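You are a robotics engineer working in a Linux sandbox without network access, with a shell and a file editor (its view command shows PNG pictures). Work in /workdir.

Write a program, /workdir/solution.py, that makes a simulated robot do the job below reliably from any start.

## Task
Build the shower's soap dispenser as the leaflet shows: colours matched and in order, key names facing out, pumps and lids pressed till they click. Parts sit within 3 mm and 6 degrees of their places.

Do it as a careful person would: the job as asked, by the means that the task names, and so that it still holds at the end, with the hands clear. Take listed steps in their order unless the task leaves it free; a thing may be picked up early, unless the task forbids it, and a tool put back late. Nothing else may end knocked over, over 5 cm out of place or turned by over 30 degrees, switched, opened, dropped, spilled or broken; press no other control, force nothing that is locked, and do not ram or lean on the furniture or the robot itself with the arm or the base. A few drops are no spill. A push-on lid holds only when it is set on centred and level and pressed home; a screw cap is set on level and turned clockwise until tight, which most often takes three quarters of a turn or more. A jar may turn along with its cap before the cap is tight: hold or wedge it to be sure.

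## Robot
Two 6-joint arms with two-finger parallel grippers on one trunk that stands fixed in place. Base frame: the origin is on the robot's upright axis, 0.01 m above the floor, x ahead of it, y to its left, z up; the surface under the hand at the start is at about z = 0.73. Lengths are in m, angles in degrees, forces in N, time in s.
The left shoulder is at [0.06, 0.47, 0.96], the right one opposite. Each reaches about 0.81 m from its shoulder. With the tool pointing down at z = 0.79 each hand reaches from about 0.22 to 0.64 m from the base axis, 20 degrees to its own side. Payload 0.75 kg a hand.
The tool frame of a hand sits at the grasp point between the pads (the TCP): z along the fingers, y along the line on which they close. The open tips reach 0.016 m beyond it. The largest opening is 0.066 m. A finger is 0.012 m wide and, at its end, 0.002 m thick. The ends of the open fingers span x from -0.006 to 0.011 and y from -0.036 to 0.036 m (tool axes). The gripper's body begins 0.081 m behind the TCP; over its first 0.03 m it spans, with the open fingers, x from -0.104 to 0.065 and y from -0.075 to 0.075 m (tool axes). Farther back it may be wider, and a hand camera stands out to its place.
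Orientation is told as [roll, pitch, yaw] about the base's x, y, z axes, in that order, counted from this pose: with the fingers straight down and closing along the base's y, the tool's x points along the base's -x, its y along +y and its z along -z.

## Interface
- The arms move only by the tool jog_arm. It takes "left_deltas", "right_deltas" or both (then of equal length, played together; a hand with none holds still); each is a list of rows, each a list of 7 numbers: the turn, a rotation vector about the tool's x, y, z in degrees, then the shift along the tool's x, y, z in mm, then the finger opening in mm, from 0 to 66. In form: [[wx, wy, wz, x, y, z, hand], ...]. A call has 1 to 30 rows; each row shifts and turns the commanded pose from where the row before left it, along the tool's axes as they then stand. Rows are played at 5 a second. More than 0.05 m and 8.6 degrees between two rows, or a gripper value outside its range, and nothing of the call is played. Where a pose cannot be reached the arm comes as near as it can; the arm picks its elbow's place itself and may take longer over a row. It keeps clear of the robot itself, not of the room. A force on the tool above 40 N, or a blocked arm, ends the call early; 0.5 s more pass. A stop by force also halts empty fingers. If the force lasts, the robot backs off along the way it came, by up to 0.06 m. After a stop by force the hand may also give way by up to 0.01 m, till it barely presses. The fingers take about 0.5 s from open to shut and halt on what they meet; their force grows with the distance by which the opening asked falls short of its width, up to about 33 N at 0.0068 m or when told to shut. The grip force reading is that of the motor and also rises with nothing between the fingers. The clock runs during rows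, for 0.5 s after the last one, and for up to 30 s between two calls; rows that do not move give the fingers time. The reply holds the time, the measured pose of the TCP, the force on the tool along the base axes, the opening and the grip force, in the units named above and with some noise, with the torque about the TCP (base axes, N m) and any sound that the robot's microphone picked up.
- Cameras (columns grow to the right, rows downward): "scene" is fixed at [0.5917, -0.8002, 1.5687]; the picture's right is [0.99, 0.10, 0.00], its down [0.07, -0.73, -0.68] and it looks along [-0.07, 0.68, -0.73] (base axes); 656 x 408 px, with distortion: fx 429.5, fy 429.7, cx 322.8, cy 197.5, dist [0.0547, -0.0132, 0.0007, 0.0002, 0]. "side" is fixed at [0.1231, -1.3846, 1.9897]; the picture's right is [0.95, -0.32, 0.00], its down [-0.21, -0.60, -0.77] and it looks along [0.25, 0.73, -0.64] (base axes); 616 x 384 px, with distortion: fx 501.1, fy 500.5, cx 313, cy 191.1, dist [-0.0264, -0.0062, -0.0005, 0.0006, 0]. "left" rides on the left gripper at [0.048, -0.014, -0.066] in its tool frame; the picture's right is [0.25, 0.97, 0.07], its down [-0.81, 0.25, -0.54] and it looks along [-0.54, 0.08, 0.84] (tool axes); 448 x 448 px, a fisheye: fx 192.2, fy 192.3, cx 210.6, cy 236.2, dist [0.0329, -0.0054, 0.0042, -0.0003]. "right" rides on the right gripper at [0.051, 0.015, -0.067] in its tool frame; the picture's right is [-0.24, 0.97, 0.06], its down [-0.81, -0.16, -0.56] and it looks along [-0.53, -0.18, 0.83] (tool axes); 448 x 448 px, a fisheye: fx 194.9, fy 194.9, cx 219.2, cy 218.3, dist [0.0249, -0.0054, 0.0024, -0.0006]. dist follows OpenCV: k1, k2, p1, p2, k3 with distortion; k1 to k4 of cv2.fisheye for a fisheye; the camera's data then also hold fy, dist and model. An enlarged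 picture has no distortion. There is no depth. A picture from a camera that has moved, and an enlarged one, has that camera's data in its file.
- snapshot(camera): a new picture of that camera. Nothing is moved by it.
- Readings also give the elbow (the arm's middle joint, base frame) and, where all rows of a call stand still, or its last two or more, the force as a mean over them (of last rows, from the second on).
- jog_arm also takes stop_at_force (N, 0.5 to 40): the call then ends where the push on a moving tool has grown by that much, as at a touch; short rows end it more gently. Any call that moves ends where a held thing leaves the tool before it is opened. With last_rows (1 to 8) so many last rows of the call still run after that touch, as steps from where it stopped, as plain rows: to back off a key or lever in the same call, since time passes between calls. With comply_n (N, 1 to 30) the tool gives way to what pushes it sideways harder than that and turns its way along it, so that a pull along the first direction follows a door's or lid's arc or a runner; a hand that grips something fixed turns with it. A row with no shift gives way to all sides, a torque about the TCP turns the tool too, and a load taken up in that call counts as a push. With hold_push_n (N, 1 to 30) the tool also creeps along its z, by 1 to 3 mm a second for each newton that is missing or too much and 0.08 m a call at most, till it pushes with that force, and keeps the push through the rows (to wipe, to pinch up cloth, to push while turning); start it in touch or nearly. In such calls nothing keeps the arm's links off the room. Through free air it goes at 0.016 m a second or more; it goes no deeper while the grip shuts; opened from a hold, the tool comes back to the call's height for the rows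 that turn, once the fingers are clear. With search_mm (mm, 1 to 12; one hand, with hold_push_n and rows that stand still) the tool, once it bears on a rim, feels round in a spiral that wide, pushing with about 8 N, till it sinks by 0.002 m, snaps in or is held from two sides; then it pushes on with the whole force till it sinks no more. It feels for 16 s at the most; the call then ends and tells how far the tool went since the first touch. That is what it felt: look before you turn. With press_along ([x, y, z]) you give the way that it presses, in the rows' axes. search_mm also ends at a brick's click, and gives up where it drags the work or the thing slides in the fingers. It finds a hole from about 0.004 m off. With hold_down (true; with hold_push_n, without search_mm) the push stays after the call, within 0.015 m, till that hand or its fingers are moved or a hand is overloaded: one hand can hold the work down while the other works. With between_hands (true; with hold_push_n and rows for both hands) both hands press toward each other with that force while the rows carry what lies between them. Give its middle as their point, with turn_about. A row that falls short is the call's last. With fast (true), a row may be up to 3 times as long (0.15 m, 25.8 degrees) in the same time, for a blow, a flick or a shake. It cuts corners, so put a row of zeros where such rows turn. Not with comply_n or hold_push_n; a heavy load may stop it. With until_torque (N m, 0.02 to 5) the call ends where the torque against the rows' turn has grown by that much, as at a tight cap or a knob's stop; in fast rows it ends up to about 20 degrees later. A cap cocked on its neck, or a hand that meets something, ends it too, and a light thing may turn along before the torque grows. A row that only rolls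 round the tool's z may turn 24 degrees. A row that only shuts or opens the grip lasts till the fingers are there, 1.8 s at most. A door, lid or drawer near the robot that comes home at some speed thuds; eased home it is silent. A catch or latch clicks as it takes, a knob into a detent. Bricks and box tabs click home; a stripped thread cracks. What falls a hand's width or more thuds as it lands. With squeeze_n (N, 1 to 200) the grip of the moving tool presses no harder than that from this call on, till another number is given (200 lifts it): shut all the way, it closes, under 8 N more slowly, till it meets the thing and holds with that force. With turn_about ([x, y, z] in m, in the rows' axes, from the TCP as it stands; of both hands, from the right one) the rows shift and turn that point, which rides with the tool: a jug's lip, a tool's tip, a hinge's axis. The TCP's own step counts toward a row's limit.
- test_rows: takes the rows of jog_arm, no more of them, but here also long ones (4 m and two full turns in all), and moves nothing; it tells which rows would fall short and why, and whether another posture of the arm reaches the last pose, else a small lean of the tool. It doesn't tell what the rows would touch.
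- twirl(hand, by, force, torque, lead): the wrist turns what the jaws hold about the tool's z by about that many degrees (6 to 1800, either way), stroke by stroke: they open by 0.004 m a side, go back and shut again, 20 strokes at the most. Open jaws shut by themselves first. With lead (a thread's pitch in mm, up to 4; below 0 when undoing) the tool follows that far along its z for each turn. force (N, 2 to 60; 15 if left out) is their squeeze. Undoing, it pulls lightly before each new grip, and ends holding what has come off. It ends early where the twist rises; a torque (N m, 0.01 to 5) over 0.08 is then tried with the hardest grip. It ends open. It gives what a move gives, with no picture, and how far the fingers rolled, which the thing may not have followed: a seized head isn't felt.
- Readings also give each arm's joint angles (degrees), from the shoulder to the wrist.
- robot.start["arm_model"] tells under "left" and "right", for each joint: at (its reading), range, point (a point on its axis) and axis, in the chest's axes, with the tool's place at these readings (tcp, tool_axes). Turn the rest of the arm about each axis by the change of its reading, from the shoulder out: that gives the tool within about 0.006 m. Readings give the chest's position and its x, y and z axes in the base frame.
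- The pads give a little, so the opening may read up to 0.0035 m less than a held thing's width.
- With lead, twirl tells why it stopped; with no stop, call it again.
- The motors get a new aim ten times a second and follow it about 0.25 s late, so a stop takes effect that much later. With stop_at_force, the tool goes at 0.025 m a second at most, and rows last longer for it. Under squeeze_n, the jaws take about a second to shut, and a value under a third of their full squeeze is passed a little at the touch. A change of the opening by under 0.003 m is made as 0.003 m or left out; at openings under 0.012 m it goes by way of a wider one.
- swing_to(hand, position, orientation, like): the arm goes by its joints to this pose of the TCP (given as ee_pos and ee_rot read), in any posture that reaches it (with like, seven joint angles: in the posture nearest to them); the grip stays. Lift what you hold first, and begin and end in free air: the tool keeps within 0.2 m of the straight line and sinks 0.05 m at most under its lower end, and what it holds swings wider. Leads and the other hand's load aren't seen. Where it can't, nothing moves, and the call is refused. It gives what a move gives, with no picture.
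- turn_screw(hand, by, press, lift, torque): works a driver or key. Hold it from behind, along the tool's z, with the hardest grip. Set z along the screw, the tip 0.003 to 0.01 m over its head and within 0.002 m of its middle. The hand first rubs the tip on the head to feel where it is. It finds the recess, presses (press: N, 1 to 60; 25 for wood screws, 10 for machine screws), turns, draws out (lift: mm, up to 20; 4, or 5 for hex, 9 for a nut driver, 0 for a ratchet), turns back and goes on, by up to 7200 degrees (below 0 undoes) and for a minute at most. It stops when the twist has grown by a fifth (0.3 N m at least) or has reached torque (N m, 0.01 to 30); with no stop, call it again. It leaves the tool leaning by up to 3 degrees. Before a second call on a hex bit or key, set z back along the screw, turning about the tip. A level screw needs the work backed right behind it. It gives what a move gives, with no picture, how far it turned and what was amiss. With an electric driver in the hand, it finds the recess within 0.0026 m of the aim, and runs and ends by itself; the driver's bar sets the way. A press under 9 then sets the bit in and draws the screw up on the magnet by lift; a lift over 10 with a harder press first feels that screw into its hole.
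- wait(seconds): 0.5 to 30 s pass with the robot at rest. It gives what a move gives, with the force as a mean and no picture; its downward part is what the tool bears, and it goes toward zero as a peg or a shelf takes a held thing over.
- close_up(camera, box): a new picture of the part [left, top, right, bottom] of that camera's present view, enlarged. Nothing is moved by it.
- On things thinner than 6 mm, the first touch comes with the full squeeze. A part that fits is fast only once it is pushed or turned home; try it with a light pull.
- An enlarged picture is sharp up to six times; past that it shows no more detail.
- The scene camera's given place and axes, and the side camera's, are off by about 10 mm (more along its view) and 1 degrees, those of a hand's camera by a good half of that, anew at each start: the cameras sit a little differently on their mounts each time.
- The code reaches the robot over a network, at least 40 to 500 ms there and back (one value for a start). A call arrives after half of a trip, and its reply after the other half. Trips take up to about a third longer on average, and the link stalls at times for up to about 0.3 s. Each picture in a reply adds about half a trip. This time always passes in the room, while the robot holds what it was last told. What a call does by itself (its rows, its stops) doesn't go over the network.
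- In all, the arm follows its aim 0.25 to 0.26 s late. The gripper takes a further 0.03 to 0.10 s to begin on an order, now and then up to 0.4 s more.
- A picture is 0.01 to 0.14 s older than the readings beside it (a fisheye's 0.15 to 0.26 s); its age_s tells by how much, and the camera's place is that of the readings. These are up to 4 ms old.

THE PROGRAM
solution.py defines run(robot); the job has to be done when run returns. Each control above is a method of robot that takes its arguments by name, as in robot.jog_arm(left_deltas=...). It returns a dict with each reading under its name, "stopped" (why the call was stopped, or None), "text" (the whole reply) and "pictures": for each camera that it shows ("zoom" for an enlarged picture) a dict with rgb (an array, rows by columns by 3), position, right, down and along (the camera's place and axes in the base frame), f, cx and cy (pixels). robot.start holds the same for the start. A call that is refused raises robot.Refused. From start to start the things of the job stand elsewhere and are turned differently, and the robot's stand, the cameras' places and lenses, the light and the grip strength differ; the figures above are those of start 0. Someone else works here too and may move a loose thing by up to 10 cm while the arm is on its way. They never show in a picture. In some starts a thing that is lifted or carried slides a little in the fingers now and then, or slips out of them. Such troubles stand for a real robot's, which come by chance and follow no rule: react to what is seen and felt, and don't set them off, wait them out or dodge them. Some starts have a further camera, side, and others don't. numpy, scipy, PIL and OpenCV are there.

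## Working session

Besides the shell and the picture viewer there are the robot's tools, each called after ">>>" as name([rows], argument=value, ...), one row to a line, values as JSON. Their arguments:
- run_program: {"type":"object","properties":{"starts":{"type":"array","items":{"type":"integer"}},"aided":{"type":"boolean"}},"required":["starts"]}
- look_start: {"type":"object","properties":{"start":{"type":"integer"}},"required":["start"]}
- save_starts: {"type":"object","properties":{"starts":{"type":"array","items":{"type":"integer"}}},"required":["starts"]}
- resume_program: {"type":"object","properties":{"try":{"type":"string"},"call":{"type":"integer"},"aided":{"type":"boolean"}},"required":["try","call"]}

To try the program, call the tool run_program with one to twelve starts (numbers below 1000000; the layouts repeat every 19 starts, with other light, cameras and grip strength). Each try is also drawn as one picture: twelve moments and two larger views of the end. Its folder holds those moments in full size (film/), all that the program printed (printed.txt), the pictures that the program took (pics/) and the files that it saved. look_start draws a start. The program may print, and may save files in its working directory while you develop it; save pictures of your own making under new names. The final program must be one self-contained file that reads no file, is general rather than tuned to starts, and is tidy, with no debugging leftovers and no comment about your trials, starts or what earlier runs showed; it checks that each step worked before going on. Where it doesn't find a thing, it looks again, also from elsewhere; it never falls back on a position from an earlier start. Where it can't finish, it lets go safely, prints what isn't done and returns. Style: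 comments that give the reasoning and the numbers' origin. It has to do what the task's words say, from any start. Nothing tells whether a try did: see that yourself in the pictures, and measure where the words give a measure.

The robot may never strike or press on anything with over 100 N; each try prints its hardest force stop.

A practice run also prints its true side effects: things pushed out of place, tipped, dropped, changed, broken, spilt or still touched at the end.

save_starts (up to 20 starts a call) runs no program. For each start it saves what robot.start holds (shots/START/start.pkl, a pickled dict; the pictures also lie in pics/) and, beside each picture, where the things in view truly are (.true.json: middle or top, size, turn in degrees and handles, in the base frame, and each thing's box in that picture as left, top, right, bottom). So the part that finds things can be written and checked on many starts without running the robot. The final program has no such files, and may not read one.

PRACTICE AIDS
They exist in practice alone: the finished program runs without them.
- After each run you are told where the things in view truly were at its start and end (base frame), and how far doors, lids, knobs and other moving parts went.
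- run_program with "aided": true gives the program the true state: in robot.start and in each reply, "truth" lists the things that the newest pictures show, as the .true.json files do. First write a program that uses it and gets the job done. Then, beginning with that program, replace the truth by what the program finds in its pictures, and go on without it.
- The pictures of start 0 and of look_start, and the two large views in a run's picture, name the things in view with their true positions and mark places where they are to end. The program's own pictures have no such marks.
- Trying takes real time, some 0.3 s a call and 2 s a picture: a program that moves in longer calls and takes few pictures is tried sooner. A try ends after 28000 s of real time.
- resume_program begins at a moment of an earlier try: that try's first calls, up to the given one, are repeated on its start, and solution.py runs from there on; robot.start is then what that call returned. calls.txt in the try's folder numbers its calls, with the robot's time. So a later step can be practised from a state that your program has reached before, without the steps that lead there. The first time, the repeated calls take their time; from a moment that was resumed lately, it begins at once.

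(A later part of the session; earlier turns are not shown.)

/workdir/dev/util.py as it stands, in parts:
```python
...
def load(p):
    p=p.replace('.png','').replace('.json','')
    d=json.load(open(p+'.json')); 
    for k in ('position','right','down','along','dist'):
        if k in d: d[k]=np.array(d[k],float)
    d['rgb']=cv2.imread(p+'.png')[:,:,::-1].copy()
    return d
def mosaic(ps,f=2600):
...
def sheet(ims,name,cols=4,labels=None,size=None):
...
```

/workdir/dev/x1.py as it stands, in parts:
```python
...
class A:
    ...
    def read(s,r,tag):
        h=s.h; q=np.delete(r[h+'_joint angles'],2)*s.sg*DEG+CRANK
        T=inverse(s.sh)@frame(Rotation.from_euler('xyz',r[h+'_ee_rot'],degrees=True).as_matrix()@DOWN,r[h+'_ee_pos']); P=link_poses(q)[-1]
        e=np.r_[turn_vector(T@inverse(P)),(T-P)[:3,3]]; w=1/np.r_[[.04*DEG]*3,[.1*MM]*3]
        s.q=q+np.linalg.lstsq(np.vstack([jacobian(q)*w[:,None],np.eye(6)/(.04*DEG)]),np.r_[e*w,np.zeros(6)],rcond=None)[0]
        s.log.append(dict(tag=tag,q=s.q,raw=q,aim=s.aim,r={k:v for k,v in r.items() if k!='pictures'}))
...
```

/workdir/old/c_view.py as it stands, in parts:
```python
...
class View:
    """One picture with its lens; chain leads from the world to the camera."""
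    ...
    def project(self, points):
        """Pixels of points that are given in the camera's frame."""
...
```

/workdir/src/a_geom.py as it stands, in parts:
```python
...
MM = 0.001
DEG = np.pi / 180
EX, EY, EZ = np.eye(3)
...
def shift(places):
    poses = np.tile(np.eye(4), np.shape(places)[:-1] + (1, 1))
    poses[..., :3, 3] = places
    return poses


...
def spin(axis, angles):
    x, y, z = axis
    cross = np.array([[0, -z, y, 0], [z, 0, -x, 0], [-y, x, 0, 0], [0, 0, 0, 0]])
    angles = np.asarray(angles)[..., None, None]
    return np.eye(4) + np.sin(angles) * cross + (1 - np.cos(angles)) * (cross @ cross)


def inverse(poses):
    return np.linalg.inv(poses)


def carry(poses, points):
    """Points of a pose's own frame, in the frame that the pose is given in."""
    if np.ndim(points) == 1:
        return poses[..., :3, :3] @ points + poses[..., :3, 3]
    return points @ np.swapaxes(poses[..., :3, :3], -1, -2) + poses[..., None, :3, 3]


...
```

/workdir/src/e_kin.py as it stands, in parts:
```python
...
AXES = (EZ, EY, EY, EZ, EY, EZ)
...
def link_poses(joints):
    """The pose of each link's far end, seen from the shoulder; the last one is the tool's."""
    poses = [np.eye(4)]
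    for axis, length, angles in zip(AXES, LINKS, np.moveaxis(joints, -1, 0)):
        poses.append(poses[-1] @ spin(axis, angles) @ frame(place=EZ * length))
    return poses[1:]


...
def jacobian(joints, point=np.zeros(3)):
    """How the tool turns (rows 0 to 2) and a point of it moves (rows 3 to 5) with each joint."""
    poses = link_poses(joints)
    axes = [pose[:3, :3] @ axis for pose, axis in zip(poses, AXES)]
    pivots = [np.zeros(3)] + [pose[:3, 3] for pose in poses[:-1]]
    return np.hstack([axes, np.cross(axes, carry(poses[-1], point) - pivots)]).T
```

>>> run_program(starts=[0,4], aided=true)

```text
start 0: the program ran to its end; ended at 278 s after 190 calls; force stops 0; side effects: none; picture: runs/011_start0/film.png
truly, at the start (base frame, m): check valve middle [0.509, -0.376, 0.743], turned 137.0 degrees; green push key middle [0.731, -0.217, 0.749], turned -32.0 degrees; green soap tank middle [0.68, 0.129, 0.775], turned 11.0 degrees; filling strainer middle [0.661, -0.06, 0.749], turned -77.0 degrees; check valve middle [0.478, 0.133, 0.743], turned 5.0 degrees; orange push key middle [0.571, -0.405, 0.749], turned -166.0 degrees; orange soap tank middle [0.339, 0.461, 0.775], turned -77.0 degrees; filling strainer middle [0.518, 0.301, 0.749], turned 22.0 degrees; check valve middle [0.742, -0.31, 0.743], turned 40.0 degrees; purple push key middle [0.525, -0.251, 0.749], turned 19.0 degrees; purple soap tank middle [0.556, 0.178, 0.775], turned 2.0 degrees; filling strainer middle [0.748, -0.423, 0.749], turned -36.0 degrees; lock bar middle [0.452, -0.091, 0.737], turned -72.0 degrees; soap pump middle [0.457, 0.234, 0.749], turned -122.0 degrees; green tank lid middle [0.34, 0.127, 0.745], turned -88.0 degrees; soap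 pump middle [0.667, -0.138, 0.749], turned 157.0 degrees
truly, at the end (base frame, m): check valve middle [0.509, -0.376, 0.743], turned 137.0 degrees; green push key middle [0.731, -0.217, 0.749], turned -32.0 degrees; green soap tank middle [0.68, 0.129, 0.775], turned 11.0 degrees; filling strainer middle [0.661, -0.06, 0.749], turned -77.0 degrees; check valve middle [0.478, 0.133, 0.743], turned 5.0 degrees; orange push key middle [0.571, -0.405, 0.749], turned -166.0 degrees; orange soap tank middle [0.339, 0.461, 0.775], turned -77.0 degrees; filling strainer middle [0.518, 0.301, 0.749], turned 22.0 degrees; check valve middle [0.742, -0.31, 0.743], turned 40.0 degrees; purple push key middle [0.525, -0.251, 0.749], turned 19.0 degrees; purple soap tank middle [0.556, 0.178, 0.775], turned 2.0 degrees; filling strainer middle [0.748, -0.423, 0.749], turned -36.0 degrees; lock bar middle [0.452, -0.091, 0.737], turned -72.0 degrees; soap pump middle [0.457, 0.234, 0.749], turned -122.0 degrees; green tank lid middle [0.34, 0.127, 0.745], turned -88.0 degrees; soap pump middle [0.667, -0.138, 0.749], turned 157.0 degrees

start 4: the program ran to its end; ended at 285 s after 190 calls; force stops 0; side effects: none; picture: runs/011_start4/film.png
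truly, at the start (base frame, m): check valve middle [0.579, -0.364, 0.748], turned -167.0 degrees; green push key middle [0.684, 0.327, 0.754], turned 129.0 degrees; green soap tank middle [0.446, 0.347, 0.78], turned -147.0 degrees; filling strainer middle [0.777, 0.461, 0.754], turned 7.0 degrees; check valve middle [0.413, 0.126, 0.748], turned 73.0 degrees; orange push key middle [0.469, -0.075, 0.754], turned -40.0 degrees; orange soap tank middle [0.477, 0.56, 0.78], turned 76.0 degrees; filling strainer middle [0.408, -0.245, 0.754], turned -12.0 degrees; check valve middle [0.689, 0.543, 0.748], turned 62.0 degrees; purple push key middle [0.566, -0.053, 0.754], turned 137.0 degrees; purple soap tank middle [0.615, 0.045, 0.78], turned 160.0 degrees; filling strainer middle [0.622, -0.138, 0.754], turned 132.0 degrees; lock bar middle [0.321, 0.074, 0.742], turned -102.0 degrees; soap pump middle [0.577, 0.325, 0.754], turned -39.0 degrees; green tank lid middle [0.504, 0.385, 0.75], turned -99.0 degrees; soap pump middle [0.41, -0.324, 0.754], turned -174.0 degrees
truly, at the end (base frame, m): check valve middle [0.579, -0.364, 0.748], turned -167.0 degrees; green push key middle [0.684, 0.327, 0.754], turned 129.0 degrees; green soap tank middle [0.446, 0.347, 0.78], turned -147.0 degrees; filling strainer middle [0.777, 0.461, 0.754], turned 7.0 degrees; check valve middle [0.413, 0.126, 0.748], turned 73.0 degrees; orange push key middle [0.469, -0.075, 0.754], turned -40.0 degrees; orange soap tank middle [0.477, 0.56, 0.78], turned 76.0 degrees; filling strainer middle [0.408, -0.245, 0.754], turned -12.0 degrees; check valve middle [0.689, 0.543, 0.748], turned 62.0 degrees; purple push key middle [0.566, -0.053, 0.754], turned 137.0 degrees; purple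 soap tank middle [0.615, 0.045, 0.78], turned 160.0 degrees; filling strainer middle [0.622, -0.138, 0.754], turned 132.0 degrees; lock bar middle [0.321, 0.074, 0.742], turned -102.0 degrees; soap pump middle [0.577, 0.325, 0.754], turned -39.0 degrees; green tank lid middle [0.504, 0.385, 0.75], turned -99.0 degrees; soap pump middle [0.41, -0.324, 0.754], turned -174.0 degrees
```

```bash
cd /workdir && cat > dev/t6.py <<'E'
exec(open('src/a_geom.py').read()+open('src/e_kin.py').read())
import pickle
np.set_printoptions(suppress=True,linewidth=220,precision=2,floatmode='fixed',sign=' ')
def grav(q):
    P=link_poses(q); piv=[np.zeros(3)]+[p[:3,3] for p in P[:-1]]
    com=[(1,[-.025,0,-.1],.79),(2,[0,0,-.195],.322),(2,[0,0,-.049],.414),(4,[0,0,.047],.115),(5,[-.034,0,-.105],.42),(5,[0,0,-.06],.17)]
    return np.array([sum(np.cross(carry(P[k],np.array(c))-piv[j],-9.81*m*EZ)@P[j][:3,:3]@AXES[j] for k,c,m in com if k>=j) for j in range(6)])
if __name__=='__main__':
  for st in (0,4):
    for h,L in enumerate(pickle.load(open(f'runs/011_start{st}/log.pkl','rb'))):
        if st==0 and h==0:
            for e in L[31:64]: print(e['tag'].ljust(7),(e['aim']-e['q'])/DEG,(e['q']-L[31]['aim'])/DEG,e['r'][['left','right'][h]+'_wrist_force'])
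        I=[i for i,e in enumerate(L) if e['tag']=='wait2']; E=np.array([(e['aim']-e['q'])/DEG for e in L]); print(st,h)
        for a,b in zip(I[::2],I[1::2]): print('G',grav(L[a]['q'])[1:5],'mid',(E[a:a+4]+E[b:b+4]).mean(0)/2,'band',(E[a:a+4]-E[b:b+4]).mean(0)/2,'lag',(E[a-2]-E[a]-E[b-2]+E[b])/2)
E
python3 dev/t6.py
```

```text
to      [-0.52 -0.30 -1.23  0.56  0.29 -0.79] [ 0.52  0.30  1.23 -0.56 -0.29  0.79] [-5.0, 1.1, 1.0]
away    [-0.25 -1.57 -0.32  0.07  0.21 -0.21] [-2.75 -1.43  3.32 -3.07 -3.21 -2.79] [6.7, -0.9, -0.6]
arrive  [ 0.30 -0.26 -1.30  0.06  0.41  0.56] [-0.30  0.26  1.30 -0.06 -0.41 -0.56] [-5.3, -0.1, 0.3]
wait    [ 0.30 -0.39 -1.14  0.07  0.29  0.17] [-0.30  0.39  1.14 -0.07 -0.29 -0.17] [-5.1, 0.3, -0.1]
wait2   [ 0.30 -0.39 -1.14  0.07  0.29  0.17] [-0.30  0.39  1.14 -0.07 -0.29 -0.17] [-5.5, 0.0, -1.2]
fwd     [ 0.17 -0.40 -1.13  0.23  0.39 -0.02] [-0.07  0.50  1.03 -0.13 -0.29  0.12] [-5.2, 0.9, 0.0]
fwd     [ 0.07 -0.38 -1.23  0.35  0.53 -0.11] [ 0.13  0.58  1.03 -0.15 -0.33  0.31] [-4.9, 0.8, -0.2]
fwd     [ 0.19 -0.48 -0.97  0.48  0.19  0.02] [ 0.11  0.78  0.67 -0.18  0.11  0.28] [-5.5, 0.8, 0.0]
rev     [-0.01 -0.68 -0.76  0.36  0.08 -0.20] [ 0.11  0.78  0.66 -0.26  0.02  0.30] [-2.1, 0.2, -0.1]
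rev     [-0.22 -0.88 -0.55  0.21 -0.12 -0.43] [ 0.12  0.78  0.65 -0.31  0.02  0.33] [-1.7, 1.6, 0.1]
rev     [-0.29 -1.13 -0.36 -0.15  0.19 -0.11] [-0.01  0.83  0.66 -0.15 -0.49 -0.19] [3.5, -0.7, 0.4]
rev     [-0.40 -1.34 -0.22  0.21  0.13 -0.22] [-0.10  0.84  0.72 -0.71 -0.63 -0.28] [4.9, -0.5, -0.5]
rev     [-0.25 -1.50 -0.13  0.05 -0.12 -0.30] [-0.45  0.80  0.83 -0.75 -0.58 -0.40] [6.2, -1.3, -0.4]
rev     [-0.39 -1.63 -0.24  0.13  0.22 -0.40] [-0.51  0.73  1.14 -1.03 -1.12 -0.50] [5.2, 0.5, -1.2]
rev     [-0.30 -1.76 -0.06 -0.06 -0.01 -0.32] [-0.80  0.66  1.16 -1.04 -1.09 -0.78] [5.7, -0.3, -0.9]
rev     [-0.38 -1.63 -0.22  0.02  0.14 -0.42] [-0.92  0.33  1.52 -1.32 -1.44 -0.88] [6.1, -0.1, -1.1]
rev     [-0.44 -1.59 -0.28  0.07  0.34 -0.49] [-1.06  0.09  1.78 -1.57 -1.84 -1.01] [5.5, -0.3, -1.1]
away    [ 0.25 -0.30 -1.22  0.11  0.29  0.66] [ 2.75  3.30 -1.78  2.89  2.71  2.34] [-4.8, 0.7, -0.2]
arrive  [-0.33 -1.69 -0.18  0.04  0.14 -0.59] [ 0.33  1.69  0.18 -0.04 -0.14  0.59] [6.6, -0.3, -0.7]
wait    [-0.34 -1.63 -0.19  0.06  0.15 -0.50] [ 0.34  1.63  0.19 -0.06 -0.15  0.50] [5.6, -0.2, -0.8]
wait2   [-0.34 -1.63 -0.19  0.06  0.15 -0.50] [ 0.34  1.63  0.19 -0.06 -0.15  0.50] [5.0, -0.1, -1.3]
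fwd     [-0.32 -1.61 -0.13 -0.04  0.05 -0.51] [ 0.22  1.51  0.23 -0.06 -0.15  0.41] [6.9, 0.4, -1.9]
fwd     [-0.32 -1.45 -0.29  0.25  0.23 -0.50] [ 0.12  1.25  0.49 -0.45 -0.43  0.30] [6.2, -0.6, -0.3]
fwd     [-0.42 -1.54 -0.31  0.16  0.22 -0.59] [ 0.12  1.24  0.61 -0.46 -0.52  0.29] [6.9, -0.3, -1.1]
rev     [-0.18 -1.39 -0.51  0.06  0.21 -0.31] [ 0.08  1.29  0.61 -0.16 -0.31  0.21] [3.3, -0.1, -1.6]
rev     [ 0.03 -1.19 -0.71  0.25  0.40 -0.10] [ 0.07  1.29  0.61 -0.15 -0.30  0.20] [0.7, 0.3, -1.6]
rev     [ 0.24 -0.98 -0.91  0.33  0.43  0.10] [ 0.06  1.28  0.61 -0.03 -0.13  0.20] [-2.2, -0.5, -1.0]
rev     [ 0.18 -0.75 -1.12  0.46  0.49  0.10] [ 0.32  1.25  0.62  0.04  0.01  0.40] [-4.1, 0.2, -1.3]
rev     [ 0.12 -0.53 -1.21  0.62  0.57  0.17] [ 0.58  1.23  0.51  0.08  0.13  0.53] [-3.9, 0.5, -0.2]
rev     [ 0.24 -0.46 -0.86  0.26  0.09  0.13] [ 0.66  1.36 -0.04  0.64  0.81  0.77] [-5.1, 0.7, -1.0]
rev     [ 0.13 -0.45 -0.77  0.54 -0.02  0.00] [ 0.97  1.55 -0.33  0.56  1.12  1.10] [-5.4, 0.0, -0.7]
rev     [ 0.15 -0.60 -0.71  0.18  0.06  0.03] [ 1.15  1.90 -0.59  1.12  1.24  1.27] [-2.0, -1.0, 1.1]
rev     [ 0.18 -0.45 -0.84  0.35  0.01 -0.00] [ 1.32  1.95 -0.66  1.15  1.49  1.50] [-5.0, -0.2, -0.8]
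0 0
G [ 2.06  3.67  0.00  0.24] mid [-0.02 -0.46 -0.66  0.06  0.10  0.06] band [ 0.11  0.39 -0.51  0.19  0.17  0.13] lag [ 0.02  0.02 -0.03  0.03  0.03  0.03]
G [ 3.55  2.96  0.00  0.13] mid [-0.24 -0.78 -0.53  0.16  0.28 -0.33] band [ 0.19  0.52 -0.40  0.37  0.06  0.11] lag [ 0.00 -0.00 -0.01  0.02  0.03  0.07]
G [ 5.39  3.30 -0.18  0.25] mid [-0.08 -0.99 -0.67  0.20  0.26 -0.25] band [ 0.26  0.57 -0.44  0.09  0.09  0.27] lag [-0.00  0.09 -0.09  0.00  0.07  0.24]
G [ 6.55  3.39  0.29  0.19] mid [-0.01 -1.20 -0.53  0.02 -0.01 -0.17] band [ 0.29  0.74 -0.57  0.44  0.30 -0.03] lag [-0.00 -0.00  0.01  0.00  0.02  0.11]
G [ 7.67  3.73  0.00  0.53] mid [-0.11 -1.16 -0.87  0.39  0.01 -0.30] band [ 0.27  0.79 -0.30  0.06 -0.03  0.32] lag [ 0.00  0.03 -0.04  0.02  0.05  0.01]
0 1
G [ 2.06  3.66 -0.00  0.24] mid [ 0.15 -0.53 -0.65 -0.08 -0.03  0.25] band [ 0.20  0.40 -0.56  0.12  0.13  0.03] lag [ 0.02  0.03 -0.06  0.11  0.07 -0.00]
G [ 3.55  2.96 -0.00  0.13] mid [ 0.14 -0.64 -0.63 -0.10  0.29  0.34] band [ 0.22  0.53 -0.47  0.11  0.16  0.22] lag [ 0.06  0.06 -0.04 -0.01  0.11  0.08]
G [ 5.38  3.30 -0.18  0.25] mid [ 0.07 -1.02 -0.58 -0.22  0.05  0.20] band [ 0.18  0.66 -0.52  0.10  0.17  0.05] lag [ 0.00  0.04 -0.11  0.10  0.14  0.05]
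G [ 6.54  3.39  0.29  0.19] mid [ 0.11 -1.08 -0.66 -0.11  0.27  0.09] band [ 0.24  0.77 -0.59  0.31  0.23 -0.04] lag [ 0.01  0.03 -0.04 -0.01  0.07  0.09]
G [ 7.69  3.73 -0.00  0.53] mid [ 0.06 -1.34 -0.66 -0.22 -0.00  0.15] band [ 0.25  0.68 -0.22  0.13  0.05  0.10] lag [ 0.00  0.06 -0.09  0.00  0.06  0.09]
4 0
G [ 2.04  3.66  0.00  0.24] mid [-0.10 -0.33 -0.82 -0.01  0.10 -0.13] band [ 0.25  0.30 -0.41  0.12  0.02  0.21] lag [ 0.01  0.16 -0.18  0.03  0.22  0.00]
G [ 3.52  2.96  0.00  0.13] mid [-0.04 -0.59 -0.71  0.07  0.26 -0.04] band [ 0.17  0.55 -0.63  0.13  0.16  0.01] lag [ 0.02  0.01 -0.03  0.08 -0.00  0.01]
G [ 5.40  3.30 -0.18  0.25] mid [ 0.04 -1.04 -0.52  0.19  0.04  0.03] band [ 0.09  0.60 -0.48  0.24  0.02 -0.06] lag [ 0.01  0.01 -0.04  0.02  0.04  0.12]
G [ 6.53  3.38  0.29  0.19] mid [-0.10 -1.22 -0.69  0.32 -0.08 -0.56] band [ 0.23  0.80 -0.70  0.30  0.23 -0.03] lag [ 0.06  0.00  0.00 -0.07  0.04  0.30]
G [ 7.65  3.72  0.00  0.53] mid [-0.08 -1.32 -0.72  0.63  0.03 -0.61] band [ 0.24  0.93 -0.69  0.06  0.19  0.27] lag [ 0.00  0.04 -0.11  0.01  0.08  0.11]
4 1
G [ 2.05  3.66 -0.00  0.24] mid [ 0.10 -0.44 -0.77 -0.11  0.05  0.22] band [ 0.40  0.46 -0.77  0.18  0.35  0.25] lag [ 0.01  0.02 -0.02  0.08  0.08 -0.00]
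G [ 3.55  2.95  0.00  0.13] mid [ 0.19 -0.82 -0.62 -0.14  0.38  0.34] band [ 0.09  0.48 -0.64  0.22  0.31 -0.04] lag [ 0.11  0.12 -0.07  0.13  0.03  0.17]
G [ 5.38  3.30 -0.18  0.25] mid [ 0.19 -1.02 -0.62 -0.17  0.11  0.51] band [ 0.29  0.54 -0.50  0.16  0.18  0.33] lag [ 0.02  0.04 -0.03 -0.01  0.00  0.09]
G [ 6.54  3.38  0.29  0.19] mid [ 0.08 -1.13 -0.72 -0.23  0.28 -0.14] band [ 0.30  0.70 -0.57  0.19  0.16  0.09] lag [-0.00  0.03 -0.04  0.02  0.01  0.03]
G [ 7.66  3.72 -0.01  0.53] mid [ 0.12 -1.22 -0.86 -0.31  0.04  0.44] band [ 0.38  0.85 -0.69  0.03  0.39  0.29] lag [-0.00 -0.00 -0.02  0.00  0.01  0.02]
```

```bash
cd /workdir && cat > dev/t7.py <<'E'
from t6 import *
L=pickle.load(open(f'runs/011_start0/log.pkl','rb'))[0]
for e in L[31:64]:
    d=jacobian(e['q'])@(e['aim']-e['q']); print(e['tag'].ljust(7),d[:3]/DEG,d[3:]/MM,(e['q']-e['raw'])/DEG,e['r']['clock'])
print(L[40]['r']['text'])
E
python3 dev/t7.py
```

```text
to      [ 0.14 -1.43  0.03] [ 6.60 -3.20  9.18] [-0.01  0.00  0.01 -0.00  0.00 -0.03] 52.8
away    [-0.29 -1.69 -0.05] [ 2.25 -2.01 13.44] [ 0.02 -0.03 -0.01 -0.01 -0.01 -0.02] 54.0
arrive  [ 0.10 -1.08 -0.16] [ 6.50  1.76  8.83] [-0.02 -0.04 -0.02 -0.00 -0.02  0.02] 55.4
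wait    [-0.03 -1.23  0.17] [ 6.09  1.76  9.03] [-0.02 -0.01  0.01 -0.01  0.01  0.01] 56.2
wait2   [-0.03 -1.23  0.17] [ 6.09  1.76  9.03] [-0.02 -0.01  0.01 -0.01  0.01  0.01] 57.9
fwd     [ 0.09 -1.18  0.16] [ 5.78  1.31  9.09] [ 0.01  0.00  0.00  0.02  0.01 -0.01] 59.1
fwd     [ 0.20 -1.15  0.13] [ 5.91  0.98  9.42] [ 0.01 -0.02  0.00 -0.00 -0.04 -0.01] 60.3
fwd     [ 0.28 -1.31 -0.02] [ 5.71  1.98  9.11] [-0.01 -0.02  0.04 -0.02  0.00 -0.04] 61.5
rev     [ 0.09 -1.43  0.03] [ 4.91  0.21  9.49] [-0.01 -0.02  0.03 -0.01  0.02 -0.02] 62.7
rev     [-0.16 -1.63  0.05] [ 4.39 -1.85  9.95] [ 0.00 -0.02  0.03  0.04  0.02  0.01] 63.9
rev     [-0.31 -1.29 -0.07] [ 2.19 -2.78 10.30] [-0.03  0.03  0.03  0.00  0.00 -0.01] 65.1
rev     [-0.06 -1.48 -0.27] [ 2.00 -2.77 11.42] [-0.02  0.04  0.00  0.04 -0.04 -0.00] 66.3
rev     [-0.30 -1.78 -0.02] [ 2.34 -2.22 12.24] [ 0.03  0.01  0.00  0.00  0.02 -0.02] 67.5
rev     [-0.22 -1.71 -0.03] [ 2.01 -2.86 13.55] [ 0.07  0.03  0.01  0.02 -0.02 -0.02] 68.7
rev     [-0.42 -1.85  0.03] [ 1.74 -2.70 13.68] [-0.02 -0.04  0.03  0.01  0.01  0.00] 70.0
rev     [-0.35 -1.75  0.03] [ 2.04 -3.09 13.44] [ 0.06  0.03 -0.00  0.03 -0.05 -0.00] 71.2
rev     [-0.29 -1.60  0.06] [ 1.66 -3.30 13.35] [ 0.02 -0.01 -0.05 -0.01 -0.05 -0.03] 72.4
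away    [ 0.18 -1.12 -0.35] [ 6.44  1.81  8.78] [ 0.03  0.00  0.00  0.04  0.01  0.02] 73.6
arrive  [-0.33 -1.81  0.24] [ 2.05 -2.64 13.73] [ 0.01 -0.01 -0.05  0.01 -0.05 -0.03] 74.8
wait    [-0.28 -1.76  0.14] [ 2.07 -2.61 13.40] [ 0.02  0.03 -0.03 -0.01 -0.05 -0.02] 75.6
wait2   [-0.28 -1.76  0.14] [ 2.07 -2.61 13.40] [ 0.02  0.03 -0.03 -0.01 -0.05 -0.02] 77.2
fwd     [-0.39 -1.76  0.19] [ 1.91 -2.77 12.92] [-0.00  0.01  0.00 -0.01 -0.05 -0.02] 78.5
fwd     [-0.09 -1.62  0.08] [ 2.32 -2.02 12.61] [ 0.00 -0.05 -0.03 -0.00 -0.03 -0.02] 79.7
fwd     [-0.22 -1.73  0.12] [ 2.43 -2.98 13.33] [-0.01 -0.06 -0.01 -0.00 -0.03 -0.03] 80.9
rev     [-0.23 -1.75  0.13] [ 3.53 -1.61 13.24] [-0.04 -0.01 -0.01 -0.01 -0.01 -0.01] 82.1
rev     [ 0.04 -1.55  0.10] [  4.07   0.54  12.78] [ 0.05 -0.01 -0.01  0.01 -0.01 -0.02] 83.3
rev     [ 0.17 -1.49  0.09] [  5.06   2.23  12.29] [ 0.04 -0.02 -0.01  0.03 -0.03 -0.02] 84.5
rev     [ 0.31 -1.43 -0.01] [  5.93   2.10  11.69] [-0.01 -0.05 -0.00 -0.01  0.00 -0.02] 85.8
rev     [ 0.51 -1.23 -0.20] [  6.04   2.10  10.59] [ 0.06 -0.07 -0.01  0.03  0.03  0.01] 87.0
rev     [ 0.13 -1.23  0.00] [ 5.30  1.87  8.30] [ 0.04 -0.04  0.04 -0.01  0.01 -0.06] 88.2
rev     [ 0.32 -1.29 -0.13] [ 5.26  1.74  7.97] [ 0.05 -0.05  0.05  0.01  0.02 -0.02] 89.4
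rev     [ 0.02 -1.27  0.06] [ 4.56  1.14  8.55] [ 0.02  0.00 -0.01 -0.02 -0.06 -0.05] 90.6
rev     [ 0.17 -1.31  0.02] [ 5.44  1.66  8.21] [-0.00  0.05  0.02  0.00 -0.01 -0.02] 91.8
clock: 63.9
left_ee_pos: [0.4954, 0.4508, 0.9102]
left_ee_rot: [0.8, -18.7, 27.1]
left_wrist_force: [-1.7, 1.6, 0.1]
left_mean force: [-1.86, 0.23, -0.2]
left_torque: [0.03, 0.02, -0.04]
left_grip_width: 0.066
left_grip_force: 0.0
left_joint angles: [7.6, 11.7, 0.0, 106.6, -15.1, 47.6, 43.7]
left_elbow: [0.1781, 0.4539, 1.2421]
right_ee_pos: [0.3206, -0.4985, 1.0753]
right_ee_rot: [0.0, -9.0, -6.6]
right_wrist_force: [3.7, 0.8, 1.9]
right_mean force: [3.51, 0.69, 2.11]
right_torque: [0.02, 0.08, -0.04]
right_grip_width: 0.066
right_grip_force: 0.2
right_joint angles: [-6.2, -24.1, 0.0, 111.4, 0.0, 83.8, 0.3]
right_elbow: [-0.0081, -0.4629, 1.258]
left joints allow a turn about the tool's z of: [220.0, -130.0]
chest position: [0.0002, 0.0002, 0.96]
chest axes: [[1.0, 0.0, 0.0], [0.0, 1.0, 0.0], [0.0, 0.0, 1.0]]
```

View /workdir/pics/all0.png

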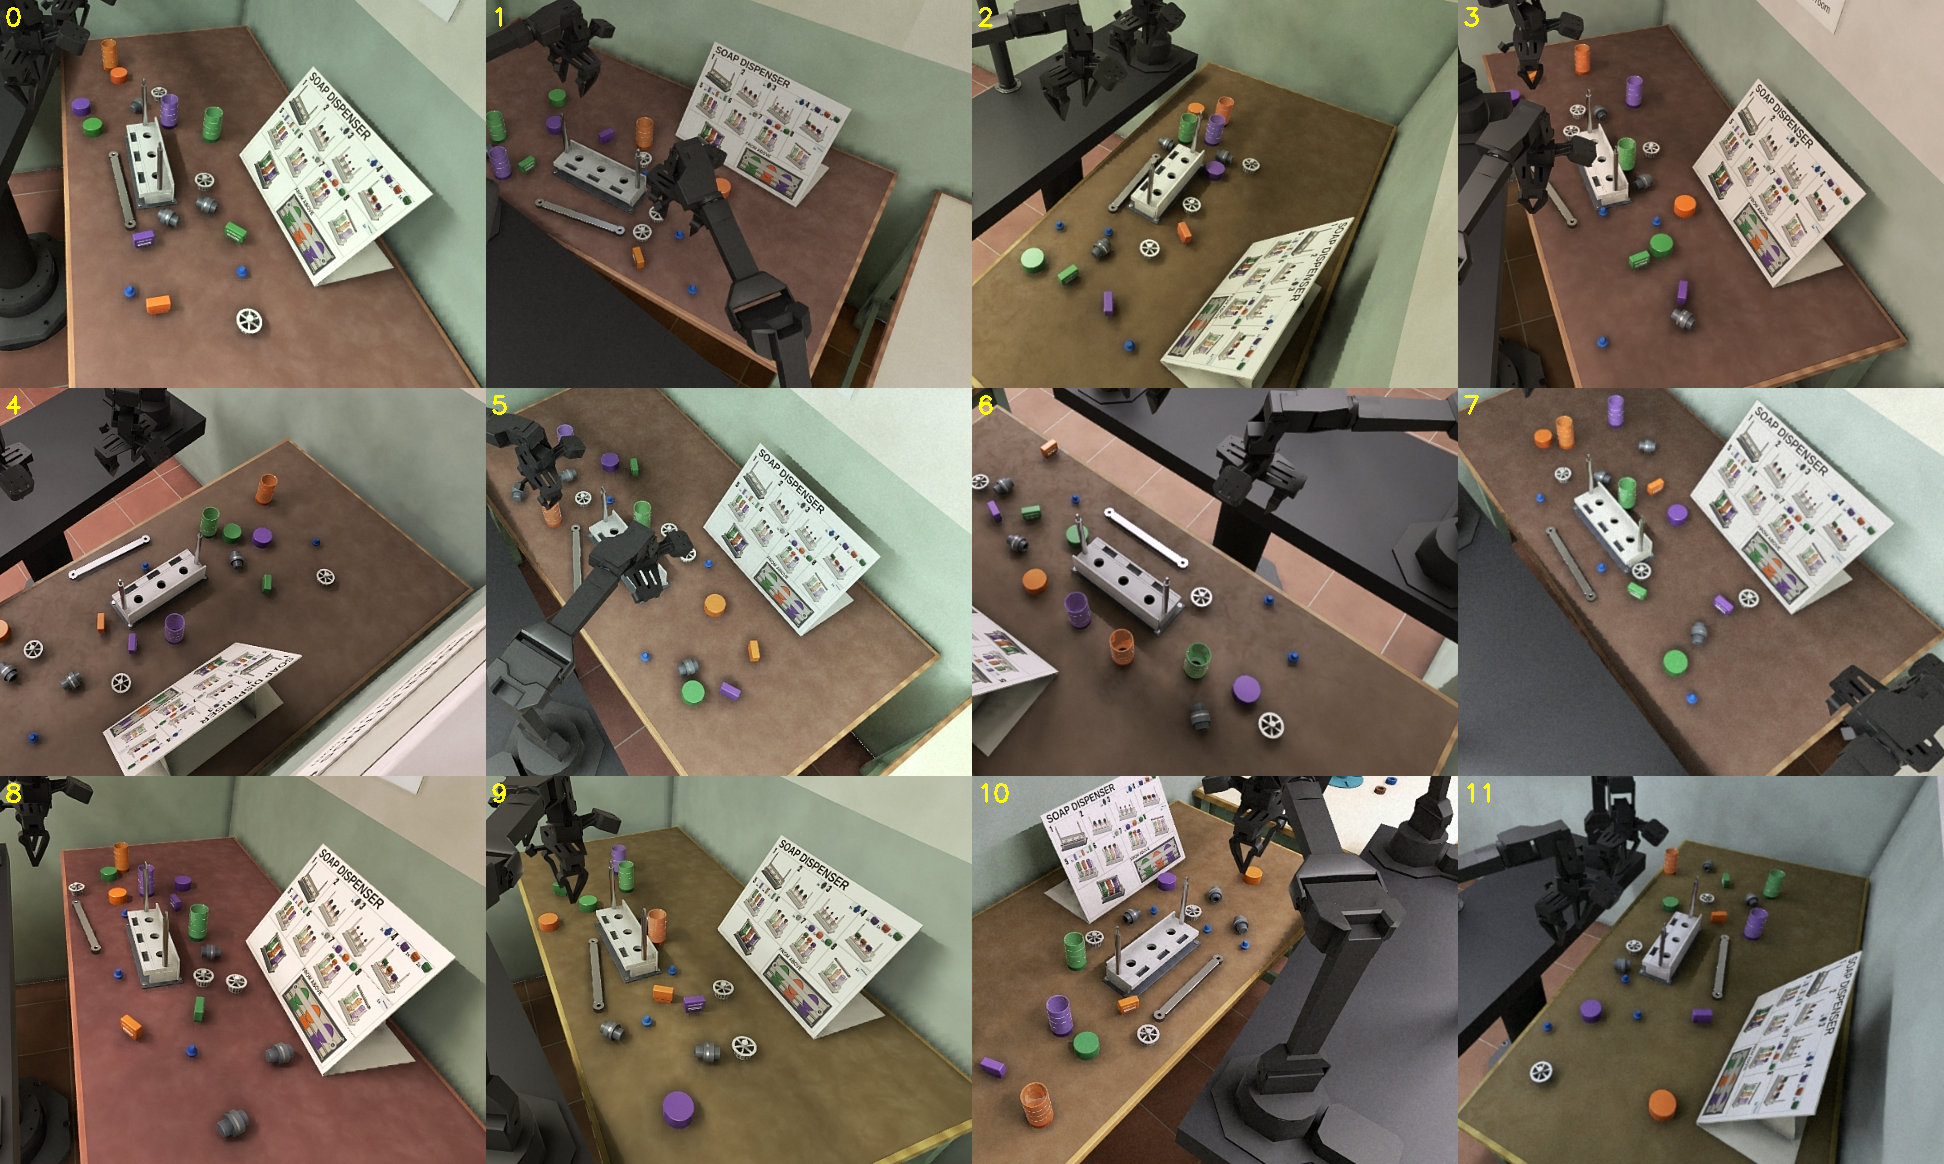

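```bash
cd /workdir && cat > dev/t8.py <<'E'
from models0 import *
from scipy.optimize import least_squares
np.set_printoptions(suppress=True,precision=3)
d=pickle.load(open('dev/cal0.pkl','rb')); B=dict(d['objs'])['base']; C=d['cams']['scene']
v=View(load('start0/pics/000_scene'))
px=np.array([(486,86),(603,213),(412,174),(487,305)])
def T(x): return B@shift(x[0],x[1],0.002)@spin(EZ,x[2])@spin(EX,x[3])
s=least_squares(lambda x:(v.project(carry(inverse(C)@T(x),[[-x[4]/2,x[5],0],[x[4]/2,x[5],0],[-x[4]/2,0,0],[x[4]/2,0,0]]))-px).ravel(),[.2,.25,0,1,.4,.35]); print(s.x,s.x[2:4]/DEG,s.fun)
ps=[load(p) for p in sorted(glob.glob('runs/004_start0/pics/*.png'))]; ps=[p for p in ps if p['f']>2000 and abs(p['position'][1]+.8)<.01]
m=View(mosaic(ps)); g=np.stack(np.meshgrid(np.arange(-220,220,.5),np.arange(370,-20,-.5),[0]),-1)[:,:,0]*MM
im=cv2.remap(m.rgb,m.project(carry(inverse(C)@T(s.x),g)).astype(np.float32),None,1)
ims=[im]
def hit(u,z,c=C): return least_squares(lambda x:v.project(carry(inverse(c),np.r_[x,z]))-u,[.5,0]).x
for u in [(232,58),(417,46),(240,400),(650,400)]: p=np.r_[hit(u,.73),.73]; print(p,carry(inverse(B),p))
v2=View(load('start0/pics/000_side')); 
for vv,c in ((v,C),(v2,d['cams']['side'])):
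    im=cv2.resize(vv.rgb,None,fx=1.3,fy=1.3); im=(255*(im/255)**.6).astype(np.uint8)
    for x,z,col in ((.16,.833,(255,0,0)),(.18,.833,(0,255,0))):
        for u in vv.project(carry(inverse(c),np.linspace([x,-.6,z],[x,.6,z],25))): cv2.circle(im,tuple(int(k) for k in u*1.3),1,col,-1)
    ims.append(im)
sheet(ims[1:],'pics/b.png',1); b=cv2.imread('pics/b.png')[:,:,::-1]; sheet([ims[0],b],'pics/a.png',2)
E
python3 dev/t8.py
```

```text
[0.197 0.269 0.082 1.061 0.406 0.29 ] [ 4.7   60.799] [-0.516 -0.099  0.426  0.247  0.474  0.265 -0.429 -0.416]
[0.129 0.638 0.73 ] [-0.719 -0.223 -0.   ]
[0.82  0.778 0.73 ] [-0.685  0.481 -0.   ]
[ 0.422 -0.552  0.73 ] [ 0.506 -0.232 -0.   ]
[ 1.149 -0.482  0.73 ] [ 0.618  0.49  -0.   ]
```

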